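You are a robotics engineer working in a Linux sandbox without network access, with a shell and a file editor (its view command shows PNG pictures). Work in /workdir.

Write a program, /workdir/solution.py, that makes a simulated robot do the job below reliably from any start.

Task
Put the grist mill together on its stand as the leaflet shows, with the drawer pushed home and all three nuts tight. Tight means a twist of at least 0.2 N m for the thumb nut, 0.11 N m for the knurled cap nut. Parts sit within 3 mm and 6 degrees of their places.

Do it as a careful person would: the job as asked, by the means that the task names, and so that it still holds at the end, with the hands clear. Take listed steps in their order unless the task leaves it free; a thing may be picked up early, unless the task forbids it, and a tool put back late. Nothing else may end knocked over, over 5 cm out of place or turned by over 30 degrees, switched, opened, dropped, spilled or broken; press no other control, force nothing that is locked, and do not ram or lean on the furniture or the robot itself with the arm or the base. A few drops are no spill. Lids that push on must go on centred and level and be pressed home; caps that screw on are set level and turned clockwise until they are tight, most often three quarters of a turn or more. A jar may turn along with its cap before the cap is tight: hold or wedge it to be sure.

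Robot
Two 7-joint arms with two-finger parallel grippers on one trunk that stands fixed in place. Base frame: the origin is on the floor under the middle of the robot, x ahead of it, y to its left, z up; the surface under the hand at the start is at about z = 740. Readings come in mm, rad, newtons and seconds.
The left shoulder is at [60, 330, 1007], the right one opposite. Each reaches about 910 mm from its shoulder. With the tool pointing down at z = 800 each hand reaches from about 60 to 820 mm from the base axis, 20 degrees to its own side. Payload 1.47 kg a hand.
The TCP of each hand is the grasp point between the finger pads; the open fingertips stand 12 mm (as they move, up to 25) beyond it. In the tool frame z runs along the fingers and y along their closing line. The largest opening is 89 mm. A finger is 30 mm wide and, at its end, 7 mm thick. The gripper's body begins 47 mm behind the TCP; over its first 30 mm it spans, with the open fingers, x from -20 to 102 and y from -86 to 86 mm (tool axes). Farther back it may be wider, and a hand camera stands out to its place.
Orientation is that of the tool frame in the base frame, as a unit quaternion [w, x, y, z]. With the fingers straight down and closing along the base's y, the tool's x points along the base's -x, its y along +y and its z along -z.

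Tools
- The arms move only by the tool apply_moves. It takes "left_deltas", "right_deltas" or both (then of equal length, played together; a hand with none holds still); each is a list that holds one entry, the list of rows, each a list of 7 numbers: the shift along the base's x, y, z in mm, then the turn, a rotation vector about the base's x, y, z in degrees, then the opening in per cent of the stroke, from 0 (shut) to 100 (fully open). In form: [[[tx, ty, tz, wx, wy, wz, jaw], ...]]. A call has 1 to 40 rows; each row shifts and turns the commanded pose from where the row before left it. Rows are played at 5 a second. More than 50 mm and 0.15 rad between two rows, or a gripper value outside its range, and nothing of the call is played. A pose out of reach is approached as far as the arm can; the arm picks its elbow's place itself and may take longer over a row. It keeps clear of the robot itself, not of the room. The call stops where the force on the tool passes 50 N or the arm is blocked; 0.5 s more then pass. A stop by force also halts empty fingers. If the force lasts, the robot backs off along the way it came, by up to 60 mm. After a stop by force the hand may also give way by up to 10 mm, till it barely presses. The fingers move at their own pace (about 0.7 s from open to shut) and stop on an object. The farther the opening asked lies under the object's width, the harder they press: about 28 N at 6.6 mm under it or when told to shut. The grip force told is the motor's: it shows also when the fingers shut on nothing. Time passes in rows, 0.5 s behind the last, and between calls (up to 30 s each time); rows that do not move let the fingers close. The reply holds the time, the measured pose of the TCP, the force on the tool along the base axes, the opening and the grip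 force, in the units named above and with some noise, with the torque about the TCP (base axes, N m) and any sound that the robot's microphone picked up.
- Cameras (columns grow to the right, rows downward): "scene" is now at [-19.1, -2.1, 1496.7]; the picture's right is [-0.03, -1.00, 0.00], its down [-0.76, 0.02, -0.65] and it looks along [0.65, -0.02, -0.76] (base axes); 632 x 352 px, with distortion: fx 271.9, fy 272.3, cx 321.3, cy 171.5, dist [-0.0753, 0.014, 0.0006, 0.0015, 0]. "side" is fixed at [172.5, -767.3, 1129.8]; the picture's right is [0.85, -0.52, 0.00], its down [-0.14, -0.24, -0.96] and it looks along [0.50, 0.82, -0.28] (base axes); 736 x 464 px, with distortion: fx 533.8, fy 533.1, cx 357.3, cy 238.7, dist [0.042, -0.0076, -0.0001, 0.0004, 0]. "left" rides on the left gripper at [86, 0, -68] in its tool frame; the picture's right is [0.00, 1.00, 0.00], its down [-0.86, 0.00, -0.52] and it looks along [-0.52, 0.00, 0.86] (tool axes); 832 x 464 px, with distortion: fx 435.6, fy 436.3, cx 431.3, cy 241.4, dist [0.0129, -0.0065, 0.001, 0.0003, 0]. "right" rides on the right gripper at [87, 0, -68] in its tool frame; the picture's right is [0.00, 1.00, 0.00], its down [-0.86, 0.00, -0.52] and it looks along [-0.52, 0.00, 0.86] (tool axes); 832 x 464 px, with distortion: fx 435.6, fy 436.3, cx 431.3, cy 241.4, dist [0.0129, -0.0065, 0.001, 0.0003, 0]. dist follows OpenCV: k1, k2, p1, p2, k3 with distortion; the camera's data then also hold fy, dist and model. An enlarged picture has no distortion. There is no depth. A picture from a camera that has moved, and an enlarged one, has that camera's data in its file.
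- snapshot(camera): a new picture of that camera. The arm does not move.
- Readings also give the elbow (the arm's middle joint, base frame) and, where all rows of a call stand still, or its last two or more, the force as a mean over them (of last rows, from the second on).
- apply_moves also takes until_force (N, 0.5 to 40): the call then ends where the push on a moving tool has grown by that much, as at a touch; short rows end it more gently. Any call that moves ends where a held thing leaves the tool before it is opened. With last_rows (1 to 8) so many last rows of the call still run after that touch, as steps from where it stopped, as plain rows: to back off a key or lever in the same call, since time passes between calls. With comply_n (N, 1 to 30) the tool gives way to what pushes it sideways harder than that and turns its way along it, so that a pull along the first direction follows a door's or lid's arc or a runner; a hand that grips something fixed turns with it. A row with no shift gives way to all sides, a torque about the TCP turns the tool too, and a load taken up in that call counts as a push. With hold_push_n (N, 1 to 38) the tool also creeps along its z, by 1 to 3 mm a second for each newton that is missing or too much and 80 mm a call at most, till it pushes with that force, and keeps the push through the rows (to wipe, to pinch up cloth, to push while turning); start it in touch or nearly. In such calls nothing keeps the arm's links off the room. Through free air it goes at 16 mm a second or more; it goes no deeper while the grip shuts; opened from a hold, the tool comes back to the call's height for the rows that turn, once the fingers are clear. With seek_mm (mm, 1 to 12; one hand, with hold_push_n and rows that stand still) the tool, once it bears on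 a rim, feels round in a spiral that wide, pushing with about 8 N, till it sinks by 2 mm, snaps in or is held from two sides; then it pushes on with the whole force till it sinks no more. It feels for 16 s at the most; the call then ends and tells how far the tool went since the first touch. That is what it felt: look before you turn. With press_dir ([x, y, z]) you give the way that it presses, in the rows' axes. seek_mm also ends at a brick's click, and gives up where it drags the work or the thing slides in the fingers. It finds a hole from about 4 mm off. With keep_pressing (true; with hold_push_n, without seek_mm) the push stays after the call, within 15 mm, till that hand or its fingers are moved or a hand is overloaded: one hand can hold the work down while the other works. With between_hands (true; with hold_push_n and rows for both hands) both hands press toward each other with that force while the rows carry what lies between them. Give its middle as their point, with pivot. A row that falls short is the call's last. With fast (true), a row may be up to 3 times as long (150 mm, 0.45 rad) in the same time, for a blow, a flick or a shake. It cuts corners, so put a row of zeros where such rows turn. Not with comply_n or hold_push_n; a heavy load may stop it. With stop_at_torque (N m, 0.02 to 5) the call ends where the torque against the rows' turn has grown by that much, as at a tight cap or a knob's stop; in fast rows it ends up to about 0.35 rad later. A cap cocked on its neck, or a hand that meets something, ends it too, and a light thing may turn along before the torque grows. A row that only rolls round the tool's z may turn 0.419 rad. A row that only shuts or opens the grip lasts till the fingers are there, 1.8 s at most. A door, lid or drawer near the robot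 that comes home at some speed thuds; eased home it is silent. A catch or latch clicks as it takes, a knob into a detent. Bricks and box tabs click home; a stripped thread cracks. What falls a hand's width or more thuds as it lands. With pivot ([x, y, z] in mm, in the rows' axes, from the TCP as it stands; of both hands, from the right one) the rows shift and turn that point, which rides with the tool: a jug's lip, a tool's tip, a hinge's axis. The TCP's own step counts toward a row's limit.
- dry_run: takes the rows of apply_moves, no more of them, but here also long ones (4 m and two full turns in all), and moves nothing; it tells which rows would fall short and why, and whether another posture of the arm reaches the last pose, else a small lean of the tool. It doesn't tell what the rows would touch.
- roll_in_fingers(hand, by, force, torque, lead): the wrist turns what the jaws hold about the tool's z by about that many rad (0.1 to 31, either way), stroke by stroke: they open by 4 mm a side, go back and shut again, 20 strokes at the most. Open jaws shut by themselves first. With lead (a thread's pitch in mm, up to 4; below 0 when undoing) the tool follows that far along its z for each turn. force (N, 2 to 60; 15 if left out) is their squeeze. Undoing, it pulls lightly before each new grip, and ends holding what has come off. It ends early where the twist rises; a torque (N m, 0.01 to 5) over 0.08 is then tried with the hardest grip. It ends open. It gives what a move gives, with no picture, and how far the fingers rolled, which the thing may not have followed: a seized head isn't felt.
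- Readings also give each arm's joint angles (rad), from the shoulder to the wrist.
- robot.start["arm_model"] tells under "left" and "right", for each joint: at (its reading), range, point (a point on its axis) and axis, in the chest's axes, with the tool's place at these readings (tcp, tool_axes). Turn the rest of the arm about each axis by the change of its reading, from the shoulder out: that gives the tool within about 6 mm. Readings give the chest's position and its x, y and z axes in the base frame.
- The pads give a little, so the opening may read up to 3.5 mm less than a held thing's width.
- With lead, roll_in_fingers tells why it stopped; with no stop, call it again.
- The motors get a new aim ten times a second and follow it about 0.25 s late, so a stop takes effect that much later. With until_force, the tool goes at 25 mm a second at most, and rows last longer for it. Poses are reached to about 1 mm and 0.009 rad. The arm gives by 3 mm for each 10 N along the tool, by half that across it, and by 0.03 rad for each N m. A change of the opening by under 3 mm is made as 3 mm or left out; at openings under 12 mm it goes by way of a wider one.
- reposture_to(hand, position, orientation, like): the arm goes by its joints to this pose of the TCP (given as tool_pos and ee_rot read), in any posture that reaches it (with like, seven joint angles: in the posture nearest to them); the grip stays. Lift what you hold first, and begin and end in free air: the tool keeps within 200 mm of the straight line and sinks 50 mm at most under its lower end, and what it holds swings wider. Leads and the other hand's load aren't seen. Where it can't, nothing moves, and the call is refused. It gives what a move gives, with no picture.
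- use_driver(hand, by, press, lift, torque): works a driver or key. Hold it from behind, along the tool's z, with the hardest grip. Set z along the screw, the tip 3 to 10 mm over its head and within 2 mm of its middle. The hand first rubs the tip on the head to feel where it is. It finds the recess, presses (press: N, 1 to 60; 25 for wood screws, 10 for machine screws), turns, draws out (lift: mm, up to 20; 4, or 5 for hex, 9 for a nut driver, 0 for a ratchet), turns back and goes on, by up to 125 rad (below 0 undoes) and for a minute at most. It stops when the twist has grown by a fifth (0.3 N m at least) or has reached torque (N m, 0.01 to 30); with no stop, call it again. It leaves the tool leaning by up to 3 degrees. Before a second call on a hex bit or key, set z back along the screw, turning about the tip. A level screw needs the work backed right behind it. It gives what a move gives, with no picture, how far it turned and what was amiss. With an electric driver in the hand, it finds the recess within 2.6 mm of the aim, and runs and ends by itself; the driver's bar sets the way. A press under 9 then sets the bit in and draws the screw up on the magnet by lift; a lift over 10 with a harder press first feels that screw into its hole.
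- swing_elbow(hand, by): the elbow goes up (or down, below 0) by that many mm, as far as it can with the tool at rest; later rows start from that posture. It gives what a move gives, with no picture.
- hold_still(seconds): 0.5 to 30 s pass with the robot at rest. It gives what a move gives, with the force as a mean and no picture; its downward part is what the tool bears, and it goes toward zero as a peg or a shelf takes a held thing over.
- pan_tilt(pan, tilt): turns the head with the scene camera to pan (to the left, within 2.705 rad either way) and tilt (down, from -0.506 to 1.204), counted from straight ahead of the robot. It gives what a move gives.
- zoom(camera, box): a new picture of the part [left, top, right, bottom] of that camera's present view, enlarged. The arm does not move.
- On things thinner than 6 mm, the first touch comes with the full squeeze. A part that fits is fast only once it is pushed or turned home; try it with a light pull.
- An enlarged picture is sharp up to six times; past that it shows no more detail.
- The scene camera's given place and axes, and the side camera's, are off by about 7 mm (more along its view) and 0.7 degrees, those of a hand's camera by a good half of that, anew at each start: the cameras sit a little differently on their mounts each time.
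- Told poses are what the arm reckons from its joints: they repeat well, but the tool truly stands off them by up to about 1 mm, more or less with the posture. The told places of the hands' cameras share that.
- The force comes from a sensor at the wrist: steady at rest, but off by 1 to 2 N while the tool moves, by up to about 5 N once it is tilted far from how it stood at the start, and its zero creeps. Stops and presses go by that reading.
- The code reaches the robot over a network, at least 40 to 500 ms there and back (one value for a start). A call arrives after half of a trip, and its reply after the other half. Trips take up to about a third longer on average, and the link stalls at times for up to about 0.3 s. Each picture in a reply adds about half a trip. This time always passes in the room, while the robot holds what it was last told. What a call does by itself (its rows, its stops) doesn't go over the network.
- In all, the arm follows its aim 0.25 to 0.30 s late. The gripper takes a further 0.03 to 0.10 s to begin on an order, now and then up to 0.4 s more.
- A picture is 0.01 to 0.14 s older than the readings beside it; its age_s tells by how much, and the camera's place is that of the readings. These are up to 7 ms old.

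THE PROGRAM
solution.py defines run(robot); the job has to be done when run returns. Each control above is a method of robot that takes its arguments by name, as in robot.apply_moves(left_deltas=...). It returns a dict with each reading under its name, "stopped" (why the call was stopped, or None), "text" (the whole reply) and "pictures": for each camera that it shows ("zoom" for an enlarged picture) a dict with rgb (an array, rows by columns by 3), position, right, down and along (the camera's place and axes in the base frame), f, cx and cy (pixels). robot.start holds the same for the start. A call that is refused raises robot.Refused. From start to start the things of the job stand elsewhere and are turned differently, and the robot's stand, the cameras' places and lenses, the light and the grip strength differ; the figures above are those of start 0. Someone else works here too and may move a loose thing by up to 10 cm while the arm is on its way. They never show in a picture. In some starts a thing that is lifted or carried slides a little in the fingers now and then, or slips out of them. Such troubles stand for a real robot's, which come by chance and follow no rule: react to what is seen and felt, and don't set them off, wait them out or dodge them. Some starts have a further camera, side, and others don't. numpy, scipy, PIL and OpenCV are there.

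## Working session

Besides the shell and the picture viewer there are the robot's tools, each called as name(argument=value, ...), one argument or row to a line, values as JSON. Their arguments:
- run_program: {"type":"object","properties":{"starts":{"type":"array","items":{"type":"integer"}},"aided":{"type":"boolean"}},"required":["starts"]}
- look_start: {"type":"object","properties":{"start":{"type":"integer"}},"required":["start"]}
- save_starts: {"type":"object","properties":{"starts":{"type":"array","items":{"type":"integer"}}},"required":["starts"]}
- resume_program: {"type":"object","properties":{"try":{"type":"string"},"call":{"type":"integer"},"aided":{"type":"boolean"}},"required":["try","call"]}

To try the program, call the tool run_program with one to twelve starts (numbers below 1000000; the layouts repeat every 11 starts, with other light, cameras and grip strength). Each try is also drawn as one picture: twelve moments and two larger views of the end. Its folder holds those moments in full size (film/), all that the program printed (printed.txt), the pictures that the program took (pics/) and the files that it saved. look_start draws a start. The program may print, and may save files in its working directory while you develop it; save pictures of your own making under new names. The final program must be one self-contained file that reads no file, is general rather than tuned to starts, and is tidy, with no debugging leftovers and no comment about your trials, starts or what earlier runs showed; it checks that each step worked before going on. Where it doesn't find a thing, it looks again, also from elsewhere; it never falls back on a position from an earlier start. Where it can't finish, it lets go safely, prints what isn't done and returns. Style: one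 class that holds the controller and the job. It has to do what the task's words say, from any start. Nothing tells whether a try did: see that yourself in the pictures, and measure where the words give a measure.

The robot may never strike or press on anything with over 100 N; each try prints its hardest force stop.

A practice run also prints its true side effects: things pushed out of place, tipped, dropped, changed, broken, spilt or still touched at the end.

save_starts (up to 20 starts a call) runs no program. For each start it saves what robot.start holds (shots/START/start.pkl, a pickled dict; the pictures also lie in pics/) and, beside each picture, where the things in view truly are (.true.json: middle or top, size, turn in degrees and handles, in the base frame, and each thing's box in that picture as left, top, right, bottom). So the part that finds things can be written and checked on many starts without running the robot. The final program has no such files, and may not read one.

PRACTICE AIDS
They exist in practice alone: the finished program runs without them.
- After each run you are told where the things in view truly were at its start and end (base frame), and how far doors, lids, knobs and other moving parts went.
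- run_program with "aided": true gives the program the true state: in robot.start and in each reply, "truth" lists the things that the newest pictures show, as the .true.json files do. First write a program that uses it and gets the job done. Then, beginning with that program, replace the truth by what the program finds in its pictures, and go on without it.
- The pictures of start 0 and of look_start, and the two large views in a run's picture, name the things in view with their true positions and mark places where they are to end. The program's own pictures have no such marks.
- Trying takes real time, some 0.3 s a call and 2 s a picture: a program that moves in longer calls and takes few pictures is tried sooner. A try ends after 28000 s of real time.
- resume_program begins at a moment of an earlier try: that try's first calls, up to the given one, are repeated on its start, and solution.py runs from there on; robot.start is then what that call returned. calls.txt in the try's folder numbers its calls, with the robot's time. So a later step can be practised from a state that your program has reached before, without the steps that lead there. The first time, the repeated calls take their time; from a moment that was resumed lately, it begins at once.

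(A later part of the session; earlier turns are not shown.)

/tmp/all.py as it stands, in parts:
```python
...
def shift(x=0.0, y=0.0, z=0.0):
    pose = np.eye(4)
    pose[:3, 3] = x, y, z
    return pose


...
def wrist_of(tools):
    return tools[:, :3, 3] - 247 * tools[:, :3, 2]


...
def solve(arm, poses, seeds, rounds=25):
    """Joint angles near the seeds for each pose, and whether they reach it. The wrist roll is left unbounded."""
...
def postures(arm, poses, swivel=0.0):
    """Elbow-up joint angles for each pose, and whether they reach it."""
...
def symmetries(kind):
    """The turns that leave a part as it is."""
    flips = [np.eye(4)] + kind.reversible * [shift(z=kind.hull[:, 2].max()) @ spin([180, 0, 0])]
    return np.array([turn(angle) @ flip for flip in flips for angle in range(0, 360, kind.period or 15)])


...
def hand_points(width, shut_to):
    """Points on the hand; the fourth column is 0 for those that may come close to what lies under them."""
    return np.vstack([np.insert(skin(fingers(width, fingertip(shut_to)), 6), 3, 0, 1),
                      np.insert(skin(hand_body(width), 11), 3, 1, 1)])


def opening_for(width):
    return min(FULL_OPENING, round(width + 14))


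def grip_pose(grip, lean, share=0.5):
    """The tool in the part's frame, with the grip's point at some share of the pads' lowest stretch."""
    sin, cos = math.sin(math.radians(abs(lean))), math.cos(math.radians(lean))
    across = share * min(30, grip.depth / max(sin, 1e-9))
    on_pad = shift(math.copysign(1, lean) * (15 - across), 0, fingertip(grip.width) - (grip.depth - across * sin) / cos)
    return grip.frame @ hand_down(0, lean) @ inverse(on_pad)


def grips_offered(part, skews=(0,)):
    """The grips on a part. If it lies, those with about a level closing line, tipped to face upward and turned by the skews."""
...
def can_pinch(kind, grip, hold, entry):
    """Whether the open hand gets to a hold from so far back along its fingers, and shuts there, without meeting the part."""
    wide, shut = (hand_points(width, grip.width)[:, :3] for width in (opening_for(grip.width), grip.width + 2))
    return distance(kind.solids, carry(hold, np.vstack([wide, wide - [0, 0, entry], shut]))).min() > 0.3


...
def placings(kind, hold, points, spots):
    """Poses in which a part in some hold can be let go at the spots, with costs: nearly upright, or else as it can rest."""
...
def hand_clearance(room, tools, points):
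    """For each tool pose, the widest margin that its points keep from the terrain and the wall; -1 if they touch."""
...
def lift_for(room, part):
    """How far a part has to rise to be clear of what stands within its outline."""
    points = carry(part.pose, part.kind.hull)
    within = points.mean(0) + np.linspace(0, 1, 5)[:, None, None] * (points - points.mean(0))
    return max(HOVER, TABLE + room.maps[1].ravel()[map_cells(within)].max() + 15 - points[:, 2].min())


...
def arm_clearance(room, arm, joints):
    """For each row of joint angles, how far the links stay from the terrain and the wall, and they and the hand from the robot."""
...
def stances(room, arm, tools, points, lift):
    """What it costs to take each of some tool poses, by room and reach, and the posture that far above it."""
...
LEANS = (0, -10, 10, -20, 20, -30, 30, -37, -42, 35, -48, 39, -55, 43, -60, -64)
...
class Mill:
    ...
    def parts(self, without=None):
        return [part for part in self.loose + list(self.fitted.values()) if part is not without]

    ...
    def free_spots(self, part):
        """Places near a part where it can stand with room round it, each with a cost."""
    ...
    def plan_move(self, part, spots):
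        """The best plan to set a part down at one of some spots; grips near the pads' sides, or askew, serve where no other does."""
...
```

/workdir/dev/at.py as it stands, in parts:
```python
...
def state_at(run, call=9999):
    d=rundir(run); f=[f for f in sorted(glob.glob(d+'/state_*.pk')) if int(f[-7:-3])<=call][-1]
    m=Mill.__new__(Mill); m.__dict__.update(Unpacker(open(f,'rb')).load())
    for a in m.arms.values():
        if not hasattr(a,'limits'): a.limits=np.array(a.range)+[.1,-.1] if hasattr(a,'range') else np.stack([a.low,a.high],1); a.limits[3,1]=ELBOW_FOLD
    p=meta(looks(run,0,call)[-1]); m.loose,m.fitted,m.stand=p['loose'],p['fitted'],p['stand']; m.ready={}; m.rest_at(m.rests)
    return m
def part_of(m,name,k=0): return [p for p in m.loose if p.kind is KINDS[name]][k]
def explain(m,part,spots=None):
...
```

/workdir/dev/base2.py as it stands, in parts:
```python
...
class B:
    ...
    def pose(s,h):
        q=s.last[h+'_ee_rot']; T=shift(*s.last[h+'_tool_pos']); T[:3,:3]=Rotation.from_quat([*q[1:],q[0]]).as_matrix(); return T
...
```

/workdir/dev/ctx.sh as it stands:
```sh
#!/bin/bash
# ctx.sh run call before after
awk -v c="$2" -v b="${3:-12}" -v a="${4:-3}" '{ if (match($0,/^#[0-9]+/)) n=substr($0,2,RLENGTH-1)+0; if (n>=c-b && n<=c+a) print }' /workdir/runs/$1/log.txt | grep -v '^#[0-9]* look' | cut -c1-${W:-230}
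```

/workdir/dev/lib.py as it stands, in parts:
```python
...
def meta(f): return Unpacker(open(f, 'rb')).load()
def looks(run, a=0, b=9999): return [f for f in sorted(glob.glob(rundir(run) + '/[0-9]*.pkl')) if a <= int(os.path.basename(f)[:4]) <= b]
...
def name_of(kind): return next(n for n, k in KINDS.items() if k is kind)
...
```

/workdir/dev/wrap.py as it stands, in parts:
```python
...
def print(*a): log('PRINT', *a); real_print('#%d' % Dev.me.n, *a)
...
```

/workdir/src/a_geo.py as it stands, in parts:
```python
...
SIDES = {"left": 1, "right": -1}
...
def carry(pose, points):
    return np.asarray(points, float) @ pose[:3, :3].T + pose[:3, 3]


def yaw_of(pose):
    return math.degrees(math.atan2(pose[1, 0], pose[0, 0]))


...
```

```bash
cd /workdir; dev/ctx.sh 029_start79 119 18 3; grep -n 'PRINT\|==== ' runs/029_start79/log.txt | cut -c1-150; cat > /tmp/a.py <<'E'
import sys; sys.path.insert(0,'/workdir/dev')
from at import *
m=state_at('029_79',160)
print([ (name_of(p.kind),p.pose[:3,3].round()) for p in m.loose])
p=part_of(m,'crank'); explain(m,p)
t=time.time(); pl=m.plan_move(p,list(m.free_spots(p))); print(pl.cost,time.time()-t)
E
export OMP_NUM_THREADS=1 OPENBLAS_NUM_THREADS=1; python3 /tmp/a.py
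```

```text
#101 t187 apply r[  0.   0. -63.  -0.   0.  -0.] until_f=5 -> [ 519.8 -180.1  765.4] w38.1 F[-0.9, -0.1, 2.1] j7 2.33 
#102 t188 apply r[0.  0.  2.4 0.  0.  0. ]  -> [ 519.1 -180.3  765.7] w38.1 F[-0.3, 0.0, -1.5] j7 2.33 
#103 t190 apply r[0. 0. 0. 0. 0. 0.]  -> [ 519.5 -180.1  766. ] w41.3 F[0.0, 0.0, -0.2] j7 2.33 
#104 t191 apply r[0. 0. 5. 0. 0. 0.] until_f=8 -> [ 519.5 -180.3  771.6] w41.3 F[-0.3, -0.5, -0.1] j7 2.33 
#105 t192 apply r[0. 0. 0. 0. 0. 0.]  -> [ 519.4 -180.3  771.4] w44.0 F[-0.4, -0.1, -0.2] j7 2.33 
#106 t193 apply r[0. 0. 8. 0. 0. 0.] until_f=8 -> [ 519.8 -180.2  779.1] w44.0 F[0.3, -0.3, -0.3] j7 2.33 
#107 t194 apply r[0. 0. 0. 0. 0. 0.]  -> [ 519.9 -180.1  779.1] w51.2 F[0.3, 0.0, -0.3] j7 2.33 
#108 t198 apply r[ 0.  0. 47.  0.  0.  0.] until_f=8 -> [ 519.9 -180.4  825.5] w51.2 F[-0.1, 0.1, -0.7] j7 2.33 
#109 t207 apply r[0. 0. 0. 0. 0. 0.]  -> [ 519.9 -180.4  825.6] w37.1 F[-0.3, 0.2, -0.5] j7 2.33 
#110 t208 repos r  -> [ 520.2 -179.6  946.4] w37.1 F[-0.1, 0.2, -0.1] j7 2.34 [ 0.36  0.07 -0.04  2.02  0.    1.05]
#111 t212 repos r  -> [795.3 -56.5 849.3] w37.1 F[-0.7, -0.5, 0.0] j7 0.07 [ 0.36  1.06 -0.01  0.88 -0.02  0.85]
    fit crank 0.68 d [ 0.4 -0.4  0. ] r[-0.  0.  0.]
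#114 t215 apply r[ -0.3  -0.3 -10.   -0.    0.    0. ]  -> [794.7 -56.7 839.8] w37.1 F[0.1, -0.3, 0.1] j7 0.07 
#115 t218 apply r[  0.   0. -50.   0.   0.   0.] until_f=6 -> [795.3 -56.6 789.7] w37.1 F[-0.3, -0.1, 0.0] j7 0.07 
#116 t219 apply r[0. 0. 0. 0. 0. 0.]  -> [795.3 -56.5 789.8] w22.4 F[-0.3, 0.0, -0.1] j7 0.07 
    fit crank 0.71 d [ 0.3 -0.1  0. ] r[-0.   0.  -0.2]
#119 t224 apply r[ 0.  0. 60.  0.  0.  0.] until_f=12 -> [795.1 -56.7 850.4] w0.0 F[0.0, 0.1, -0.2] j7 0.07 stopped in row 3 (right hand): the held thing left the tool; the commanded pose is now the measured one
PRINT fit the drawer: the part slipped out of the fingers
#120 t225 apply l[0. 0. 0. 0. 0. 0.]  -> [ 300.5  360.2 1100.1] w88.8 F[-0.7, 0.5, -0.2] j7 -0.17 
#121 t226 apply r[0. 0. 0. 0. 0. 0.]  -> [795.1 -56.7 850.4] w8.0 F[0.2, 0.1, 0.0] j7 0.07 
#122 t227 apply l[0. 0. 0. 0. 0. 0.]  -> [ 300.5  360.2 1100.1] w88.8 F[-0.7, 0.7, -0.2] j7 -0.17 
1:==== find the stand (call 0)
5:==== gauge the cameras (call 3)
42:==== find the parts (call 52)
68:==== fit the drawer (call 86)
106:PRINT fit the drawer: the part slipped out of the fingers
181:==== fit the sieve ring (call 198)
214:==== fit the lower bush (call 225)
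247:==== fit the spindle (call 252)
279:==== fit the cone burr (call 278)
314:==== fit the feed worm (call 306)
350:==== fit the burr housing (call 335)
386:==== fit the ring burr (call 363)
419:==== fit the hopper (call 390)
451:==== fit the left sleeve (call 416)
484:==== fit the right sleeve (call 443)
515:==== fit the bridge bar (call 468)
548:==== fit the left thumb nut (call 494)
601:==== fit the right thumb nut (call 538)
650:==== fit the upper bush (call 578)
680:==== fit the crank (call 602)
681:PRINT fit the crank: there is no way to carry the part
711:PRINT fit the crank: there is no way to carry the part
739:PRINT fit the crank: there is no way to carry the part
767:PRINT fit the crank: there is no way to carry the part
795:PRINT fit the crank: there is no way to carry the part
823:PRINT fit the crank: there is no way to carry the part
851:PRINT fit the crank: there is no way to carry the part
879:PRINT fit the crank: there is no way to carry the part
880:PRINT fit the crank: giving up
884:PRINT Not done: fit the crank, fit the cap nut, turn the crank to its place.
[('drawer', array([340., 311., 740.])), ('sieve', array([686., 129., 740.])), ('bush', array([ 689., -482.,  740.])), ('bush', array([ 840., -354.,  740.])), ('spindle', array([ 746., -333.,  748.])), ('worm', array([ 885., -402.,  740.])), ('housing', array([392.,  72., 740.])), ('ring', array([525., 177., 740.])), ('hopper', array([621., 380., 740.])), ('sleeve', array([ 749., -223.,  748.])), ('sleeve', array([ 747., -273.,  748.])), ('bar', array([ 691., -281.,  756.])), ('nut', array([ 559., -275.,  740.])), ('nut', array([ 615., -433.,  740.])), ('cap', array([ 626., -290.,  740.])), ('cone', array([ 520., -180.,  740.]))]Traceback (most recent call last):
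  File "/tmp/a.py", line 5, in <module>
    p=part_of(m,'crank'); explain(m,p)
  File "/workdir/dev/at.py", line 11, in part_of
    def part_of(m,name,k=0): return [p for p in m.loose if p.kind is KINDS[name]][k]
                                    ~~~~~~~~~~~~~~~~~~~~~~~~~~~~~~~~~~~~~~~~~~~~~^^^
IndexError: list index out of range
```

```bash
cd /workdir; cat > /tmp/a.py <<'E'
import sys; sys.path.insert(0,'/workdir/dev')
from at import *
m=state_at('029_79',175)
print([ (name_of(p.kind),p.pose[:3,3].round()) for p in m.loose])
print(list(m.fitted))
p=part_of(m,'crank'); explain(m,p)
t=time.time(); pl=m.plan_move(p,list(m.free_spots(p))); print(pl.cost,time.time()-t)
E
export OMP_NUM_THREADS=1 OPENBLAS_NUM_THREADS=1; python3 /tmp/a.py; dev/ctx.sh 029_start79 175 8 6
```

```text
[('drawer', array([340., 311., 740.])), ('sieve', array([686., 129., 740.])), ('bush', array([ 689., -482.,  740.])), ('bush', array([ 840., -354.,  740.])), ('spindle', array([ 746., -333.,  748.])), ('worm', array([ 885., -402.,  740.])), ('housing', array([392.,  72., 740.])), ('ring', array([525., 177., 740.])), ('hopper', array([621., 380., 740.])), ('sleeve', array([ 749., -223.,  748.])), ('sleeve', array([ 747., -273.,  748.])), ('bar', array([ 691., -281.,  756.])), ('nut', array([ 559., -275.,  740.])), ('nut', array([ 615., -433.,  740.])), ('cap', array([ 626., -290.,  740.])), ('cone', array([ 520., -180.,  740.])), ('crank', array([721.,  22., 751.]))]
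[]
crank [721.18  21.53 750.78] rot[-72.89  26.92 -27.35] grips 2 hover 60.0
 lean 0 n 1 best (pick,clear,place) [(inf, 7.0, 21.8)]
 lean -10 n 0 best (pick,clear,place) []
 lean 10 n 1 best (pick,clear,place) [(inf, 24.0, 29.2)]
 lean -20 n 0 best (pick,clear,place) []
 lean 20 n 1 best (pick,clear,place) [(inf, 16.0, 29.3)]
 lean -30 n 1 best (pick,clear,place) [(inf, 7.0, 22.2)]
 lean 30 n 1 best (pick,clear,place) [(inf, 16.0, 45.1)]
 lean -37 n 1 best (pick,clear,place) [(inf, 16.0, 23.3)]
 lean -42 n 1 best (pick,clear,place) [(inf, 16.0, 29.7)]
 lean 35 n 1 best (pick,clear,place) [(inf, 11.0, 45.2)]
 lean -48 n 1 best (pick,clear,place) [(inf, 11.0, 29.8)]
 lean 39 n 1 best (pick,clear,place) [(inf, 11.0, 45.2)]
 lean -55 n 1 best (pick,clear,place) [(inf, 7.0, 45.4)]
 lean 43 n 1 best (pick,clear,place) [(inf, 4.0, 45.3)]
 lean -60 n 1 best (pick,clear,place) [(inf, 0.0, 45.5)]
 lean -64 n 0 best (pick,clear,place) []
inf 0.718907356262207
    pin crank score 0.72 ev 135.0 [721.2  21.5 750.8] r[-72.9  26.9 -27.3]
== examine (array([761. ,   6.5, 740. ]),) 59s cpu; stand [628.  -29.6 798. ] r[ 0.  -0.   0.1]; missing []; crank [721.2  21.5 750.8] r[-72.9  26.9 -27.3] 0.00
== survey (0,) 64s cpu; stand [628.  -29.6 798. ] r[ 0.  -0.   0.1]; missing []; drawer [339.8 310.6 740. ] r[   0.     0.  -153.2] 0.60, sieve [685.6 128.8 740. ] r[-0.   0.  -2.7] 0.71, bush [ 689.5 -481.5  740. ] r[  0.    0.  
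#168 t332 apply l[0. 0. 0. 0. 0. 0.]  -> [766.7 104.  996.9] w16.8 F[-1.5, 0.7, 1.0] j7 0.21 
#169 t336 repos l  -> [382.8 287.1 846.9] w16.8 F[0.4, -0.5, -0.3] j7 -2.68 [ 0.05 -0.17  0.03  2.58  0.13  0.89]
    fit drawer 0.68 d [-0.3 -0.2  0. ] r[ 0.  -0.   0.5]
#172 t339 apply l[ -0.1  -0.5 -10.   -0.    0.    0.5]  -> [382.4 285.8 836.9] w16.8 F[0.2, -0.2, -0.3] j7 -2.67 
#173 t342 apply l[  0.   0. -50.   0.   0.   0.] until_f=6 -> [383.1 285.8 786.6] w16.8 F[0.1, 0.0, -0.3] j7 -2.70 
#174 t343 apply l[0. 0. 0. 0. 0. 0.]  -> [383.4 285.9 786.7] w4.0 F[0.4, -0.2, -0.4] j7 -2.70 
    fit drawer 0.59 d [-0.1  0.1  0. ] r[ 0.  -0.   0.1]
#177 t348 apply l[ 0.  0. 60.  0.  0.  0.] until_f=12 -> [382.9 285.8 847.5] w4.0 F[0.3, -0.2, -1.4] j7 -2.67 
== fetched drawer left lean -10 cost 6.0 width 3.0
#178 t354 repos l  -> [427.   58.5 877.5] w4.0 F[-0.4, 0.7, -1.0] j7 0.81 [ 0.54  0.    0.13  2.36 -0.18  0.65]
#179 t356 repos l  -> [491.4  11.7 837.8] w4.0 F[-0.6, 0.4, -1.2] j7 0.81 [ 0.69  0.3  -0.03  2.09 -0.18  0.61]
    TRUTH held grits drawer [-0.31  0.16  0.13] yaw -90.0 tilt 0
    fit drawer 0.68 d [ 0.1 -0.3  0.2] r[-0.3  0.1 -0. ]
    fit drawer 0.63 d [0.2 0.  0.5] r[ 0.1 -0.1  0. ]
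    fit drawer 0.63 d [0.2 0.  0.5] r[ 0.1 -0.1 -0. ]
    fit stand 0.64 d [0. 0. 0.] r[-0. -0.  0.]
```

```bash
cd /workdir; cat > /tmp/a.py <<'E'
import sys; sys.path.insert(0,'/workdir/dev')
from at import *
m=state_at('029_79',175)
part=part_of(m,'crank')
room=m.room(m.parts(part)); offered=grips_offered(part,(0,-66,-44,-22,22,44,66,90)); hover=lift_for(room,part); entry=20
spots=list(m.free_spots(part))
print(carry(part.pose,[[0,0,5],[70,0,29],[70,0,0]]))
for g in offered:
    F=part.pose@g.frame
    out=[]
    for lean in LEANS:
        hold=grip_pose(g,lean)
        if not can_pinch(part.kind,g,hold,entry): out.append('x'); continue
        pts=hand_points(opening_for(g.width),g.width); swept=np.vstack([pts,pts-[0,0,entry,0]])
        tools=part.pose@symmetries(part.kind)@hold
        hc=hand_clearance(room,tools,swept).max()
        if hc<2: out.append('c'); continue
        c=min(stances(room,m.arms[h],tools,swept,hover)[0].min() for h in SIDES)
        pl=min([x[0] for x in placings(part.kind,hold,pts,spots)],default=np.inf)
        out.append('%.0f/%.0f'%(c,pl))
    print(g.width,round(g.depth,1),F[:3,3].round(),'yaw',round(yaw_of(F)),out)
E
export OMP_NUM_THREADS=1 OPENBLAS_NUM_THREADS=1; python3 /tmp/a.py; cat src/a_geo.py | head -175
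```

```text
[[724.07  25.44 751.92]
 [794.78   3.64 752.56]
 [778.   -19.06 745.94]]
22.6 8 [795.   4. 753.] yaw -126 ['c', 'c', 'c', 'c', 'c', 'inf/22', 'c', 'inf/23', 'inf/30', 'c', 'inf/30', 'c', 'inf/45', 'c', 'c', 'c']
56 5.0 [795.   4. 753.] yaw 169 ['c', 'c', 'c', 'c', 'c', 'c', 'c', 'c', 'c', 'c', 'c', 'c', 'c', 'c', 'c', 'c']
48 6.6 [795.   4. 753.] yaw -169 ['c', 'inf/26', 'c', 'inf/25', 'c', 'inf/23', 'c', 'inf/24', 'inf/28', 'c', 'c', 'c', 'c', 'c', 'c', 'c']
32 8 [795.   4. 753.] yaw -147 ['c', 'inf/15', 'c', 'inf/18', 'c', 'inf/19', 'c', 'inf/25', 'inf/25', 'c', 'c', 'c', 'c', 'c', 'c', 'c']
56 5.0 [795.   4. 753.] yaw -36 ['c', 'c', 'c', 'c', 'c', 'inf/22', 'c', 'inf/22', 'inf/21', 'c', 'inf/20', 'c', 'c', 'c', 'c', 'c']
22.6 8 [795.   4. 753.] yaw 54 ['inf/22', 'c', 'inf/29', 'c', 'inf/29', 'c', 'inf/45', 'c', 'c', 'inf/45', 'c', 'inf/45', 'c', 'inf/45', 'c', 'c']
56 5.0 [795.   4. 753.] yaw -11 ['c', 'c', 'c', 'c', 'c', 'c', 'c', 'c', 'c', 'c', 'c', 'c', 'c', 'c', 'c', 'c']
48 6.6 [795.   4. 753.] yaw 11 ['c', 'c', 'inf/27', 'c', 'inf/27', 'c', 'c', 'c', 'c', 'c', 'c', 'c', 'c', 'c', 'c', 'c']
32 8 [795.   4. 753.] yaw 33 ['inf/19', 'c', 'inf/25', 'c', 'inf/29', 'c', 'c', 'c', 'c', 'c', 'c', 'c', 'c', 'c', 'c', 'c']
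56 5.0 [795.   4. 753.] yaw 144 ['c', 'c', 'c', 'c', 'c', 'c', 'inf/22', 'c', 'c', 'inf/22', 'c', 'inf/22', 'c', 'c', 'c', 'c']
import contextlib
import functools
import itertools
import math

import cv2
import numpy as np
from scipy.optimize import milp
from scipy.spatial.transform import Rotation

SIDES = {"left": 1, "right": -1}
OTHER = {"left": "right", "right": "left"}


class Trouble(Exception):
    """Something didn't go as planned."""


class NoWay(Trouble):
    """The arm has no way to where it should go."""


class Record:
    """A bundle of named values."""

    def __init__(self, **values):
        vars(self).update(values)


# ---------------------------------------------------------------- poses (4 x 4, mm, degrees)

def shift(x=0.0, y=0.0, z=0.0):
    pose = np.eye(4)
    pose[:3, 3] = x, y, z
    return pose


def spin(vector):
    pose = np.eye(4)
    pose[:3, :3] = cv2.Rodrigues(np.radians(np.array(vector, float)))[0]
    return pose


def turn(yaw):
    return spin([0, 0, yaw])


def spin_onto(a, b):
    """The shortest turn that takes one direction to another."""
    axis = np.cross(a, b)
    size = np.linalg.norm(axis) + 1e-12
    return spin(axis / size * math.degrees(math.atan2(size, np.dot(a, b))))


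def upright(x, y, z, yaw=0.0):
    return shift(x, y, z) @ turn(yaw)


def inverse(pose):
    return np.linalg.inv(pose)


def carry(pose, points):
    return np.asarray(points, float) @ pose[:3, :3].T + pose[:3, 3]


def yaw_of(pose):
    return math.degrees(math.atan2(pose[1, 0], pose[0, 0]))


def pitch_of(pose):
    """The turn about a pose's own y that brings its z nearest to upright."""
    return math.degrees(math.atan2(pose[2, 0], pose[2, 2]))


def tilt_of(pose):
    return math.degrees(math.acos(np.clip(pose[2, 2], -1, 1)))


def standing(pose):
    return tilt_of(pose) < 1


def wrap(angle, period=360.0):
    return (angle + period / 2) % period - period / 2


def rotation_between(a, b):
    return Rotation.from_matrix(b[:3, :3] @ a[:3, :3].T).as_rotvec(degrees=True)


def rolled_as(pose, other):
    """The pose, rolled about its own z to lie nearest to the other."""
    return pose @ turn(yaw_of(inverse(pose) @ other))


def hand_down(yaw=0.0, lean=0.0):
    """Fingers down, the camera looking along yaw; a positive lean lowers the camera."""
    return turn(yaw) @ spin([0, 180 - lean, 0])


# ---------------------------------------------------------------- arm kinematics

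WRIST_REACH = 722
ELBOW_FOLD = 2.7


def wrist_of(tools):
    return tools[:, :3, 3] - 247 * tools[:, :3, 2]


def arm_from(model, start):
    chest = np.array(start["chest axes"], float).T
    origin = np.array(start["chest position"], float)
    points, axes = np.array(model["point"]) @ chest.T + origin, np.array(model["axis"]) @ chest.T
    axes /= np.linalg.norm(axes, axis=1)[:, None]
    tool = shift(*(chest @ model["tcp"] + origin))
    tool[:3, :3] = Rotation.from_matrix(chest @ np.array(model["tool_axes"]).T).as_matrix()
    twists = np.zeros((7, 4, 4))
    twists[:, :3, :3], twists[:, :3, 3] = np.cross(np.eye(3), axes[:, None]), np.cross(points, axes)
    limits = np.array(model["range"]) + [0.1, -0.1]
    limits[3, 1] = ELBOW_FOLD
    return Record(at=np.array(model["at"]), limits=limits, tool=tool, points=points, axes=axes, twists=twists)


def forward(arm, joints):
    """Tool poses, joint points and joint axes for rows of joint angles."""
    angles = (np.atleast_2d(joints) - arm.at)[..., None, None]
    frames = np.eye(4) + np.sin(angles) * arm.twists + (1 - np.cos(angles)) * (arm.twists @ arm.twists)
    for k in range(1, 7):
        frames[:, k] = frames[:, k - 1] @ frames[:, k]
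    points, axes = (np.einsum("njab,jb->nja", frames[..., :3, :3], vectors) for vectors in (arm.points, arm.axes))
    return frames[:, 6] @ arm.tool, points + frames[..., :3, 3], axes


def solve(arm, poses, seeds, rounds=25):
    """Joint angles near the seeds for each pose, and whether they reach it. The wrist roll is left unbounded."""
    joints, reached = np.array(seeds, float), np.zeros(len(poses), bool)
    active = np.flatnonzero(np.linalg.norm(wrist_of(poses) - arm.points[0], axis=1) < WRIST_REACH)
    for _ in range(rounds):
        if not len(active):
            break
        goals, (tools, points, axes) = poses[active], forward(arm, joints[active])
        twist = Rotation.from_matrix(goals[:, :3, :3] @ tools[:, :3, :3].transpose(0, 2, 1)).as_rotvec()
        error = np.hstack([(goals[:, :3, 3] - tools[:, :3, 3]) / 300, twist])
        reached[active] = np.abs(error).max(1) < 1e-3
        jacobian = np.concatenate([np.cross(axes, tools[:, None, :3, 3] - points) / 300, axes], 2)
        gram = jacobian.transpose(0, 2, 1) @ jacobian + 1e-3 * np.eye(6)
        step = (jacobian @ np.linalg.solve(gram, error[..., None]))[..., 0]
        joints[active] += step * np.minimum(1, 0.4 / (np.abs(step).max(1, keepdims=True) + 1e-9))
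        joints[:, :6] = np.clip(joints[:, :6], *arm.limits[:6].T)
        active = active[~reached[active]]
    return joints, reached


def postures(arm, poses, swivel=0.0):
    """Elbow-up joint angles for each pose, and whether they reach it."""
    poses = np.asarray(poses).reshape(-1, 4, 4)
    wrists = wrist_of(poses) - arm.points[0]
    rest = forward(arm, [0, 0, 0, 2, 0, 1.2, 0])[1][0, 4] - arm.points[0]
    bearing = np.arctan2(wrists[:, 1], wrists[:, 0]) - math.atan2(rest[1], rest[0])
    seeds = np.tile([0, 0.1, swivel, 2, 0, 1.0, 0], (len(poses), 1))
    seeds[:, 0] = np.radians(wrap(np.degrees(bearing))) * arm.axes[0, 2] - swivel * np.sign(arm.axes[0, 2] * arm.axes[2, 2])
    tools, _, axes = forward(arm, seeds)
    across = np.cross(tools[:, :3, 1], poses[:, :3, 1])
    seeds[:, 6] = np.arctan2((across * axes[:, 6]).sum(1), (tools[:, :3, 1] * poses[:, :3, 1]).sum(1))
    joints, reached = solve(arm, poses, seeds)
    joints[:, 6] = wrap(joints[:, 6], 2 * math.pi)
    return joints, reached
```

```bash
cd /workdir; cat > /tmp/a.py <<'E'
import sys; sys.path.insert(0,'/workdir/dev')
from at import *
m=state_at('029_79',175)
part=part_of(m,'crank')
room=m.room(m.parts(part)); offered=grips_offered(part,(0,-66,-44,-22,22,44,66,90)); hover=lift_for(room,part); entry=20
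print(m.arms['right'].limits, m.arms['right'].points[0])
for g in [offered[0],offered[3]]:
    F=part.pose@g.frame
    for lean in LEANS:
        hold=grip_pose(g,lean)
        pts=hand_points(opening_for(g.width),g.width); swept=np.vstack([pts,pts-[0,0,entry,0]])
        tools=part.pose@symmetries(part.kind)@hold
        hc=hand_clearance(room,tools,swept).max()
        for h in ['right']:
            arm=m.arms[h]
            high,r=postures(arm,shift(z=hover)@tools); low,r2=solve(arm,tools,high,12)
            print(lean,hc,h,tools[0,:3,2].round(2),np.linalg.norm(wrist_of(tools)-arm.points[0]).round(),r,r2,high.round(2),arm_clearance(room,arm,np.vstack([high,low])).round())
E
export OMP_NUM_THREADS=1 OPENBLAS_NUM_THREADS=1; python3 /tmp/a.py
```

```text
[[-2.95  2.95]
 [-1.92  1.96]
 [-2.95  2.95]
 [ 0.05  2.7 ]
 [-2.95  2.95]
 [-1.56  3.01]
 [-2.95  2.95]] [  60.  -329.9 1006.9]
0 -1 right [-0.06  0.04 -1.  ] 816.0 [False] [False] [[ 0.41  0.1   0.    2.    0.    1.   -0.54]] [155. 155.]
-10 -1 right [ 0.05  0.18 -0.98] 777.0 [False] [False] [[ 0.38  0.1   0.    2.    0.    1.   -0.57]] [158. 158.]
10 -1 right [-0.16 -0.1  -0.98] 856.0 [False] [False] [[ 0.43  0.1   0.    2.    0.    1.   -0.51]] [153. 153.]
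-20 -1 right [ 0.15  0.32 -0.94] 741.0 [False] [False] [[ 0.35  0.1   0.    2.    0.    1.   -0.6 ]] [159. 159.]
20 -1 right [-0.25 -0.24 -0.94] 893.0 [False] [False] [[ 0.46  0.1   0.    2.    0.    1.   -0.49]] [151. 151.]
-30 7 right [ 0.24  0.44 -0.86] 709.0 [ True] [ True] [[ 0.29  1.18  0.13  0.75  0.31  0.84 -0.78]] [63.  9.]
30 -1 right [-0.34 -0.37 -0.86] 927.0 [False] [False] [[ 0.48  0.1   0.    2.    0.    1.   -0.47]] [149. 149.]
-37 16 right [ 0.3   0.52 -0.8 ] 688.0 [ True] [ True] [[ 0.24  1.08  0.2   0.99  0.43  0.63 -0.93]] [43. -8.]
-42 16 right [ 0.35  0.57 -0.74] 674.0 [ True] [ True] [[ 0.2   1.05  0.26  1.1   0.54  0.51 -1.06]] [ 31. -17.]
35 -1 right [-0.38 -0.43 -0.82] 944.0 [False] [False] [[ 0.49  0.1   0.    2.    0.    1.   -0.46]] [148. 148.]
-48 11 right [ 0.39  0.63 -0.67] 660.0 [ True] [ True] [[ 0.13  1.04  0.37  1.18  0.67  0.4  -1.25]] [ 19. -22.]
39 -1 right [-0.41 -0.48 -0.78] 957.0 [False] [False] [[ 0.5   0.1   0.    2.    0.    1.   -0.45]] [148. 148.]
-55 7 right [ 0.44  0.69 -0.57] 647.0 [ True] [ True] [[ 0.04  1.06  0.52  1.24  0.85  0.29 -1.52]] [ 10. -23.]
43 -1 right [-0.44 -0.53 -0.73] 970.0 [False] [False] [[ 0.5   0.1   0.    2.    0.    1.   -0.44]] [147. 147.]
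-60 0 right [ 0.48  0.72 -0.5 ] 640.0 [ True] [ True] [[-0.03  1.1   0.65  1.26  0.99  0.24 -1.74]] [  6. -20.]
-64 -1 right [ 0.5   0.75 -0.44] 636.0 [ True] [ True] [[-0.09  1.14  0.73  1.26  1.12  0.22 -1.94]] [  5. -15.]
0 -1 right [-0.06  0.04 -1.  ] 816.0 [False] [False] [[ 0.41  0.1   0.    2.    0.    1.   -0.16]] [155. 155.]
-10 2 right [ 0.09  0.13 -0.99] 771.0 [False] [False] [[ 0.4   0.1   0.    2.    0.    1.   -0.17]] [156. 156.]
10 -1 right [-0.2  -0.05 -0.98] 862.0 [False] [False] [[ 0.42  0.1   0.    2.    0.    1.   -0.15]] [154. 154.]
-20 11 right [ 0.24  0.22 -0.95] 729.0 [False] [False] [[ 0.39  0.1   0.    2.    0.    1.   -0.17]] [157. 157.]
20 -1 right [-0.34 -0.15 -0.93] 903.0 [False] [False] [[ 0.42  0.1   0.    2.    0.    1.   -0.14]] [154. 154.]
-30 16 right [ 0.37  0.3  -0.88] 690.0 [ True] [ True] [[ 0.36  1.07  0.07  0.98  0.14  0.62 -0.26]] [50. -8.]
30 -1 right [-0.47 -0.23 -0.85] 942.0 [False] [False] [[ 0.43  0.1   0.    2.    0.    1.   -0.13]] [153. 153.]
-37 16 right [ 0.46  0.36 -0.81] 664.0 [ True] [ True] [[ 0.34  1.    0.11  1.18  0.2   0.38 -0.34]] [ 27. -28.]
-42 7 right [ 0.52  0.39 -0.76] 647.0 [ True] [ True] [[ 0.31  0.97  0.17  1.28  0.23  0.22 -0.4 ]] [ 13. -28.]
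35 -1 right [-0.53 -0.28 -0.8 ] 960.0 [False] [False] [[ 0.43  0.1   0.    2.    0.    1.   -0.13]] [153. 153.]
-48 -1 right [ 0.59  0.43 -0.69] 629.0 [ True] [ True] [[ 0.25  0.98  0.27  1.36  0.28  0.03 -0.51]] [  3. -14.]
39 -1 right [-0.57 -0.31 -0.76] 975.0 [False] [False] [[ 0.44  0.1   0.    2.    0.    1.   -0.13]] [152. 152.]
-55 -1 right [ 0.66  0.46 -0.59] 611.0 [ True] [ True] [[ 0.13  1.03  0.45  1.42  0.29 -0.17 -0.65]] [ 4. -5.]
43 -1 right [-0.62 -0.34 -0.71] 989.0 [False] [False] [[ 0.44  0.1   0.    2.    0.    1.   -0.12]] [152. 152.]
-60 -1 right [ 0.7   0.49 -0.52] 602.0 [ True] [ True] [[ 0.04  1.09  0.6   1.45  0.24 -0.3  -0.72]] [  8. -24.]
-64 -1 right [ 0.73  0.5  -0.46] 596.0 [ True] [ True] [[-0.02  1.16  0.69  1.46  0.15 -0.4  -0.75]] [ 13. -43.]
```

```bash
cd /workdir; W=330 dev/ctx.sh 029_start82 640 32 40; ls runs/029_start82/film
```

```text
#608 t1512 repos l  -> [ 517.6  248.6 1161.5] w28.4 F[0.3, -0.2, 0.3] j7 -1.16 [ 0.2  -0.15 -0.03  1.7   0.01  1.42]
#609 t1514 repos l  -> [ 300.1  359.7 1099.5] w28.4 F[0.6, -0.5, 1.0] j7 -0.18 [-0.17 -1.13 -0.01  2.56  0.06  1.36]
#610 t1516 apply r[0. 0. 0. 0. 0. 0.]  -> [ 299.9 -360.1 1099.9] w36.0 F[0.2, -0.2, -0.6] j7 -0.17 
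#611 t1519 repos r  -> [ 652.2 -422.3  830.9] w36.0 F[0.2, -0.2, -0.5] j7 1.72 [-0.04  0.59 -0.08  1.64 -0.16  0.93]
    fit cap 0.84 d [-0.  -0.2  0. ] r[ 0. -0.  0.]
#614 t1523 apply r[ -1.4  -0.2 -10.    0.    0.   -0. ]  -> [ 650.  -422.7  820.2] w36.0 F[0.1, -0.1, -0.7] j7 1.72 
#615 t1526 apply r[  0.   0. -50.   0.   0.   0.] until_f=6 -> [ 650.6 -422.4  770. ] w36.0 F[0.2, -0.2, -0.6] j7 1.74 
#616 t1528 apply r[0. 0. 0. 0. 0. 0.]  -> [ 650.7 -422.3  770.4] w20.8 F[0.2, -0.2, -0.4] j7 1.74 
    fit cap 0.89 d [-0.2 -0.3  0. ] r[-0. -0. -0.]
#619 t1533 apply r[ 0.  0. 60.  0.  0.  0.] until_f=12 -> [ 649.9 -422.8  830.2] w20.8 F[0.1, -0.2, -0.8] j7 1.73 
== fetched cap right lean -10 cost 0.8 width 22.0
#620 t1536 repos r  -> [ 673.9   21.  1031.7] w20.8 F[0.2, -0.1, -1.1] j7 0.54 [ 0.55  0.92 -0.    0.52 -0.09  1.55]
#621 t1538 repos r  -> [674.8  20.  981.1] w20.8 F[0.4, -0.3, -0.8] j7 0.56 [ 0.55  0.79 -0.    0.89 -0.09  1.31]
    fit cap 0.81 d [-0.1 -0.  -0.1] r[ 0.  -0.1  0. ]
    fit cap 0.82 d [ 0.  -0.1 -0.3] r[ 0. -1. -0.]
    fit cap 0.86 d [-1.2  0.  -1.7] r[0.1 0.3 0. ]
    fit stand 0.80 d [0.5 0.1 0. ] r[ 0. -0. -0.]
#624 t1542 apply r[ 0.1  0.2 -7.1  0.1  0.2 -0.2]  -> [675.   20.2 973.4] w20.8 F[0.6, -0.4, -0.7] j7 0.56 
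#625 t1543 apply r[  0.    0.  -14.7   0.    0.    0. ] until_f=7 -> [676.1  20.5 965. ] w20.8 F[0.7, -0.6, 5.0] j7 0.56 
#626 t1551 apply r[0. 0. 0. 0. 0. 0.] hold_pu=8,seek_mm=3,press_d=[0, 0, -1] -> [676.3  21.1 958.8] w20.8 F[0.5, -1.0, 0.4] j7 0.57 stopped in row 3 (right hand): it sank and bears again, or is held from two sides; the commanded pose is now the measured one
     TEXT ['the right tool went since the first touch: [0.3, 0.6, -6.0]']
#627 t1552 apply r[0. 0. 0. 0. 0. 0.]  -> [676.4  21.  958.8] w20.8 F[0.4, -0.8, -0.4] j7 0.57 
#628 t1554 apply r[0. 0. 0. 0. 0. 0.]  -> [676.4  21.1 958.9] w25.2 F[0.6, -0.3, -0.4] j7 0.57 
#629 t1555 apply r[0. 0. 5. 0. 0. 0.] until_f=8 -> [676.3  20.8 963.8] w25.2 F[0.5, -0.1, -0.5] j7 0.57 
#630 t1557 apply r[0. 0. 0. 0. 0. 0.]  -> [676.4  20.9 963.7] w29.1 F[0.4, -0.1, -0.5] j7 0.57 
#631 t1558 apply r[0. 0. 8. 0. 0. 0.] until_f=8 -> [676.3  20.8 971.5] w29.1 F[0.5, -0.3, -0.8] j7 0.56 
#632 t1560 apply r[0. 0. 0. 0. 0. 0.]  -> [676.4  20.8 971.7] w36.0 F[0.4, -0.2, -0.8] j7 0.56 
#633 t1561 apply r[ 0.  0. 17.  0.  0.  0.] until_f=8 -> [676.4  21.  988.9] w36.4 F[0.4, -0.3, -0.5] j7 0.56 
    fit cap 0.88 d [-0.  -0.2 -0. ] r[ 0. -0.  0.]
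#636 t1567 repos r  -> [ 534.6 -245.9 1172.7] w36.4 F[0.5, -0.2, -0.3] j7 0.19 [ 0.27 -0.15 -0.08  1.68 -0.03  1.36]
#637 t1569 repos r  -> [ 300.7 -359.3 1100.2] w36.4 F[1.0, -0.2, -0.4] j7 -0.18 [-0.17 -1.12 -0.01  2.55  0.06  1.37]
#638 t1573 repos l  -> [ 639.2   21.  1043.2] w28.4 F[0.6, -0.8, 1.0] j7 0.78 [ 0.59  0.28 -0.04  1.65 -0.39  0.78]
    fit crank 0.50 d [ 1.1  0.9 -0. ] r[ 2.4 -3.2 -0.4]
#641 t1580 repos l  -> [ 300.3  359.7 1100.3] w28.4 F[0.4, -0.6, 0.8] j7 -0.17 [-0.17 -1.12 -0.    2.55  0.05  1.37]
#642 t1582 apply r[0. 0. 0. 0. 0. 0.]  -> [ 299.7 -360.2 1099.3] w60.0 F[0.5, 0.0, -0.2] j7 -0.18 
#643 t1585 repos r  -> [ 556.3 -254.6 1125.4] w60.4 F[0.3, -0.1, -0.2] j7 -0.40 [ 1.25 -0.96 -1.11  2.54 -0.07  0.05]
#644 t1587 repos r  -> [552.  -70.4 949.3] w60.4 F[0.6, -0.2, -0.3] j7 -1.43 [ 2.36 -1.49 -1.74  2.57 -0.07 -1.15]
#645 t1591 apply r[56.5 40.8 -6.1  0.  -0.   0. ] until_f=6 -> [608.4 -30.  943.5] w60.4 F[0.4, -0.3, -0.3] j7 -1.41 
#646 t1593 apply r[0. 0. 0. 0. 0. 0.]  -> [608.5 -30.  943.4] w26.4 F[0.5, -0.3, -0.2] j7 -1.41 
#647 t1594 apply l[0. 0. 0. 0. 0. 0.]  -> [ 300.3  359.7 1100.3] w36.4 F[0.6, -0.4, 0.6] j7 -0.17 
#648 t1596 repos l  -> [ 523.2  251.3 1174.3] w36.4 F[-0.3, -0.3, 0.5] j7 -0.09 [ 0.11 -0.16  0.02  1.69  0.08  1.4 ]
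#649 t1599 repos l  -> [677.5  23.3 997.7] w36.4 F[0.3, -0.2, 0.0] j7 0.01 [0.4  0.79 0.06 0.83 0.07 1.43]
#650 t1602 apply l[  0.8  -2.7 -41.6   6.9   1.9   0.2] until_f=6 -> [678.1  20.5 956.7] w36.4 F[0.4, 0.2, 0.0] j7 0.05 
#651 t1652 roll_ l by=14,force=15,torque=0.2,lead=1.0 -> [677.4  21.1 953.3] w33.2 F[0.6, 0.2, 0.0] j7 -1.34 
     TEXT ['fingers rolled: 13.998', 'strokes: 6']
#652 t1654 apply l[0. 0. 0. 0. 0. 0.]  -> [677.4  21.1 953.2] w36.0 F[0.6, 0.3, 0.0] j7 -1.34 
#653 t1658 apply l[ 0.7 -0.6  3.8  0.1  0.8 82.7] until_f=6 -> [678.1  21.  956.2] w36.0 F[0.5, 0.2, 0.1] j7 0.05 
#654 t1709 roll_ l by=14,force=15,torque=0.2,lead=1.0 -> [677.   21.2 955.6] w33.2 F[0.7, 0.3, 0.0] j7 -1.34 
     TEXT ['fingers rolled: 13.998', 'strokes: 6']
#655 t1710 apply l[0. 0. 0. 0. 0. 0.]  -> [677.   21.2 955.7] w36.0 F[0.8, 0.2, -0.1] j7 -1.34 
#656 t1714 apply l[ 1.1 -0.7  1.5  0.2  0.3 82.4] until_f=6 -> [677.5  19.9 956.4] w36.0 F[0.7, 0.2, 0.0] j7 0.06 
#657 t1780 roll_ l by=14,force=15,torque=0.2,lead=1.0 -> [676.7  22.6 955.7] w33.2 F[0.9, 0.5, 0.1] j7 -2.03 the twist at the wrist rose to the torque asked for
     TEXT ['fingers rolled: 12.182', 'strokes: 9']
#658 t1782 apply l[0. 0. 0. 0. 0. 0.]  -> [676.7  22.6 955.7] w36.0 F[0.7, 0.5, 0.0] j7 -2.03 
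#659 t1783 apply l[0. 0. 0. 0. 0. 0.]  -> [676.7  22.6 955.8] w44.0 F[0.8, 0.4, 0.0] j7 -2.03 
#660 t1786 apply l[ 0.6  0.7 43.  -7.5 -2.8 -0. ] until_f=15 -> [677.4  22.9 999.4] w44.0 F[0.4, -0.2, 0.3] j7 -2.04 
    fit cap 0.82 d [ 0.1 -0.2  0. ] r[ 0. -0. -0.]
#663 t1790 apply r[0. 0. 0. 0. 0. 0.]  -> [608.2 -30.1 943.5] w59.6 F[0.6, -0.2, -0.4] j7 -1.41 
#664 t1791 apply r[0. 0. 0. 0. 0. 0.]  -> [608.3 -30.1 943.5] w67.7 F[0.6, 0.0, -0.2] j7 -1.41 
#665 t1795 apply r[-56.5 -40.8   6.1  -0.    0.   -0. ] until_f=15 -> [551.7 -71.  949.3] w67.7 F[0.7, -0.3, -0.3] j7 -1.39 
==== turn the crank to its place (call 665)
#666 t1798 repos r  -> [ 490.6 -309.3 1266.7] w67.7 F[0.7, -0.5, -0.3] j7 -0.79 [ 1.09 -1.29 -0.87  2.56 -0.    0.1 ]
#667 t1800 repos r  -> [ 299.8 -359.6 1100. ] w67.7 F[0.3, -0.3, -0.3] j7 -0.18 [-0.17 -1.12 -0.    2.55  0.06  1.37]
#668 t1805 repos l  -> [ 639.7   20.4 1042.8] w44.0 F[0.6, -0.7, 0.8] j7 0.77 [ 0.6   0.28 -0.05  1.64 -0.38  0.78]
    fit crank 0.72 d [ 1.   2.4 -0. ] r[ 2.2 -3.4  1.4]
#671 t1810 apply l[0. 0. 0. 0. 0. 0.]  -> [ 639.7   20.3 1042.8] w36.0 F[0.6, -0.8, 0.9] j7 0.77 
#672 t1812 repos l  -> [677.7  22.8 999. ] w36.0 F[0.7, 0.1, 0.2] j7 1.74 [0.43 0.8  0.   0.82 0.11 1.44]
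#673 t1815 apply l[  0.8  -2.7 -41.6   6.9   1.9  -0.2] until_f=6 -> [678.4  20.6 957.1] w36.0 F[0.7, 0.4, 0.0] j7 1.77 
#674 t1816 apply l[0. 0. 0. 0. 0. 0.]  -> [677.   21.3 957.2] w21.6 F[-1.8, 1.6, 0.7] j7 1.77 
#675 t1818 apply l[   0.     0.     0.     0.4   -1.3 -100. ] stop_at=0.15 -> [676.8  20.9 957.1] w20.8 F[0.5, 0.7, 0.3] j7 1.60 stopped in row 4 (left hand): the torque grew by the amount asked; the commanded pose is now the measured one
#676 t1819 apply l[   0.     0.     0.     0.2   -1.1 -100. ] stop_at=0.15 -> [676.3  21.  957.1] w20.8 F[-0.4, 1.5, 0.0] j7 1.58 stopped in row 2 (left hand): the torque grew by the amount asked; the commanded pose is now the measured one
#677 t1821 apply l[0. 0. 0. 0. 0. 0.]  -> [676.3  20.9 957.2] w29.1 F[0.8, 0.4, -0.1] j7 1.58 
#678 t1824 apply l[ 1.   2.3 41.6 -7.3 -2.1 -0.2] until_f=15 -> [677.1  22.9 999.5] w29.1 F[0.8, -0.3, 0.4] j7 1.54 
#679 t1826 repos l  -> [ 639.1   20.5 1042.7] w29.1 F[0.7, -0.4, 0.7] j7 0.78 [ 0.6   0.28 -0.04  1.65 -0.38  0.78]
00_0s.png
01_49s.png
02_99s.png
03_232s.png
04_360s.png
05_552s.png
06_757s.png
07_935s.png
08_1177s.png
09_1709s.png
10_2105s.png
11_2483s.png
```

```bash
cd /workdir; cat > /tmp/a.py <<'E'
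import sys; sys.path.insert(0,'/workdir/dev')
from lib import *
for run in ['029_82','029_81','029_80']:
    print(run)
    last=None
    for f in looks(run,200):
        p=meta(f)
        s=p['stand'][:3,3]
        row=[]
        for t in p['truth']:
            c=np.array(t['centre'])
            if any(k in t['name'] for k in ('spindle','bush','crank','cap','bar','cone','worm')) and np.hypot(*(c-s)[:2])<45:
                row.append('%s%s y%.0f t%.0f'%(t['name'].split()[-1][:4],(c-s).round(1),t['yaw'],t['tilt']))
        if 'crank' in p['tag'] or 'cap' in p['tag'] or 'upper' in p['tag']:
            if row!=last and (run=='029_82' or 'upper' not in p['tag']): print(p['n'],' | '.join(row).replace('  ',' ').replace('[ ','['))
        last=row
        if p['n']>690: break
E
export OMP_NUM_THREADS=1 OPENBLAS_NUM_THREADS=1; python3 /tmp/a.py | cut -c1-330
```

```text
029_82
570 bush[-0.2 -0.2 160. ] y-178 t0 | bush[-0.2 -1.2 8. ] y119 t0 | spin[-0.2 -1.2 69. ] y-34 t0 | burr[-0.2 -1.2 31. ] y-154 t0 | worm[-0.2 -1.2 54. ] y87 t0 | bar[-0.2 -1.2 96. ] y-90 t0
581 bush[-0.2 -1.2 100. ] y-178 t0 | bush[-0.2 -1.2 8. ] y119 t0 | spin[-0.2 -1.2 69. ] y-34 t0 | burr[-0.2 -1.2 31. ] y-154 t0 | worm[-0.2 -1.2 54. ] y87 t0 | bar[-0.2 -1.2 96. ] y-90 t0
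596 bush[-0.2 -1.2 100. ] y-178 t0 | bush[-0.2 -1.2 8. ] y119 t0 | spin[-0.2 -1.2 69. ] y-34 t0 | burr[-0.2 -1.2 31. ] y-154 t0 | worm[-0.2 -1.2 54. ] y87 t0 | bar[-0.2 -1.2 96. ] y-90 t0 | cran[-31.2 -17.2 171. ] y-152 t0
607 bush[-1.2 -1.2 100. ] y180 t0 | bush[-0.2 -1.2 8. ] y119 t0 | spin[-1.2 -1.2 69. ] y-34 t1 | burr[-0.2 -1.2 31. ] y-154 t1 | worm[-0.2 -1.2 54. ] y86 t1 | bar[-0.2 -1.2 96. ] y-90 t0 | cran[-34.2 -17.2 134. ] y-154 t6
635 bush[-1.2 -1.2 100. ] y-174 t0 | bush[-0.2 -0.2 8. ] y123 t0 | spin[-1.2 -1.2 69. ] y-25 t1 | burr[-0.2 -1.2 31. ] y-146 t1 | worm[-0.2 -1.2 54. ] y94 t1 | bar[-0.2 -1.2 96. ] y-90 t0 | cran[-31.2 -22.2 134. ] y-145 t6
662 bush[-1.2  2.8 108. ] y-160 t4 | bush[-1.2 3.8 8. ] y105 t0 | spin[-1.2 2.8 69. ] y-40 t0 | burr[-1.2 2.8 32. ] y-157 t0 | worm[-1.2 2.8 55. ] y76 t0 | bar[-1.2 -0.2 96. ] y-90 t0 | cran[-29.2 -18.2 137. ] y-144 t0
670 bush[-1.2  2.8 108. ] y-161 t4 | bush[-1.2 3.8 8. ] y105 t0 | spin[-1.2 2.8 69. ] y-42 t0 | burr[-1.2 2.8 32. ] y-159 t0 | worm[-1.2 2.8 55. ] y75 t0 | bar[-1.2 -0.2 96. ] y-90 t0 | cran[-31.2 -16.2 137. ] y-146 t0
681 bush[-1.2  2.8 108. ] y-163 t4 | bush[-1.2 3.8 8. ] y105 t1 | spin[-1.2 2.8 69. ] y-44 t0 | burr[-1.2 2.8 32. ] y-160 t0 | worm[-1.2 2.8 55. ] y74 t0 | bar[-1.2 -0.2 96. ] y-90 t0 | cran[-31.2 -15.2 137. ] y-149 t0
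692 bush[-1.2  2.8 108. ] y-165 t4 | bush[-1.2 3.8 9. ] y105 t0 | spin[-1.2 2.8 69. ] y-45 t0 | burr[-1.2 2.8 32. ] y-161 t0 | worm[-1.2 2.8 55. ] y72 t0 | bar[-1.2 -0.2 96. ] y-90 t0 | cran[-31.2 -15.2 137. ] y-150 t0
029_81
029_80
592 bush[-0.3  0.1 100. ] y-3 t0 | spin[-0.3 1.1 69. ] y15 t0 | burr[-0.3 1.1 31. ] y-162 t0 | worm[-0.3 1.1 54. ] y-106 t0 | bar[-0.3 0.1 96. ] y-90 t0 | cran[-33.3 -12.9 172. ] y-159 t0
603 bush[-0.3  0.1 100. ] y-3 t0 | spin[-0.3 1.1 69. ] y15 t0 | burr[-0.3 1.1 31. ] y-162 t0 | worm[-0.3 1.1 54. ] y-106 t0 | bar[-0.3 0.1 96. ] y-90 t0 | cran[-34.3 -11.9 136. ] y-159 t2
620 bush[-0.3  0.1 100. ] y-3 t0 | spin[-0.3 1.1 69. ] y15 t0 | burr[-0.3 1.1 31. ] y-162 t0 | worm[-0.3 1.1 54. ] y-106 t0 | bar[-0.3 0.1 96. ] y-90 t0 | cran[-34.3 -11.9 136. ] y-159 t2 | nut[-0.3  0.1 159. ] y17 t0
631 bush[-0.3  0.1 100. ] y1 t0 | spin[-0.3 0.1 69. ] y19 t1 | burr[-0.3 0.1 31. ] y-160 t1 | worm[-0.3 0.1 54. ] y-101 t1 | bar[-0.3 0.1 96. ] y-90 t0 | cran[-35.3 -11.9 134. ] y-161 t5 | nut[-1.3  0.1 141. ] y17 t1
658 bush[-0.3  0.1 100. ] y-18 t0 | spin[-0.3 0.1 69. ] y11 t0 | burr[-0.3 0.1 31. ] y-169 t0 | worm[-0.3 0.1 54. ] y-111 t0 | bar[-0.3 0.1 96. ] y-90 t0 | cran[-34.3 -11.9 136. ] y-161 t0 | nut[-1.3  0.1 135. ] y12 t0
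678 bush[0.7  1.1 100. ] y-15 t0 | spin[-0.3 1.1 69. ] y164 t1 | burr[-0.3 1.1 31. ] y-16 t1 | worm[-0.3 1.1 54. ] y42 t1 | bar[-0.3 0.1 96. ] y-90 t0 | cran[35.7 -3.9 136. ] y-8 t1 | nut[0.7  1.1 135. ] y165 t1
689 bush[0.7  0.1 100. ] y-15 t0 | spin[0.7 0.1 69. ] y143 t1 | burr[-0.3 0.1 31. ] y-37 t1 | worm[0.7 0.1 54. ] y21 t1 | bar[-0.3 0.1 96. ] y-90 t0 | cran[31.7 -16.9 136. ] y-29 t1 | nut[0.7  0.1 135. ] y144 t1
```

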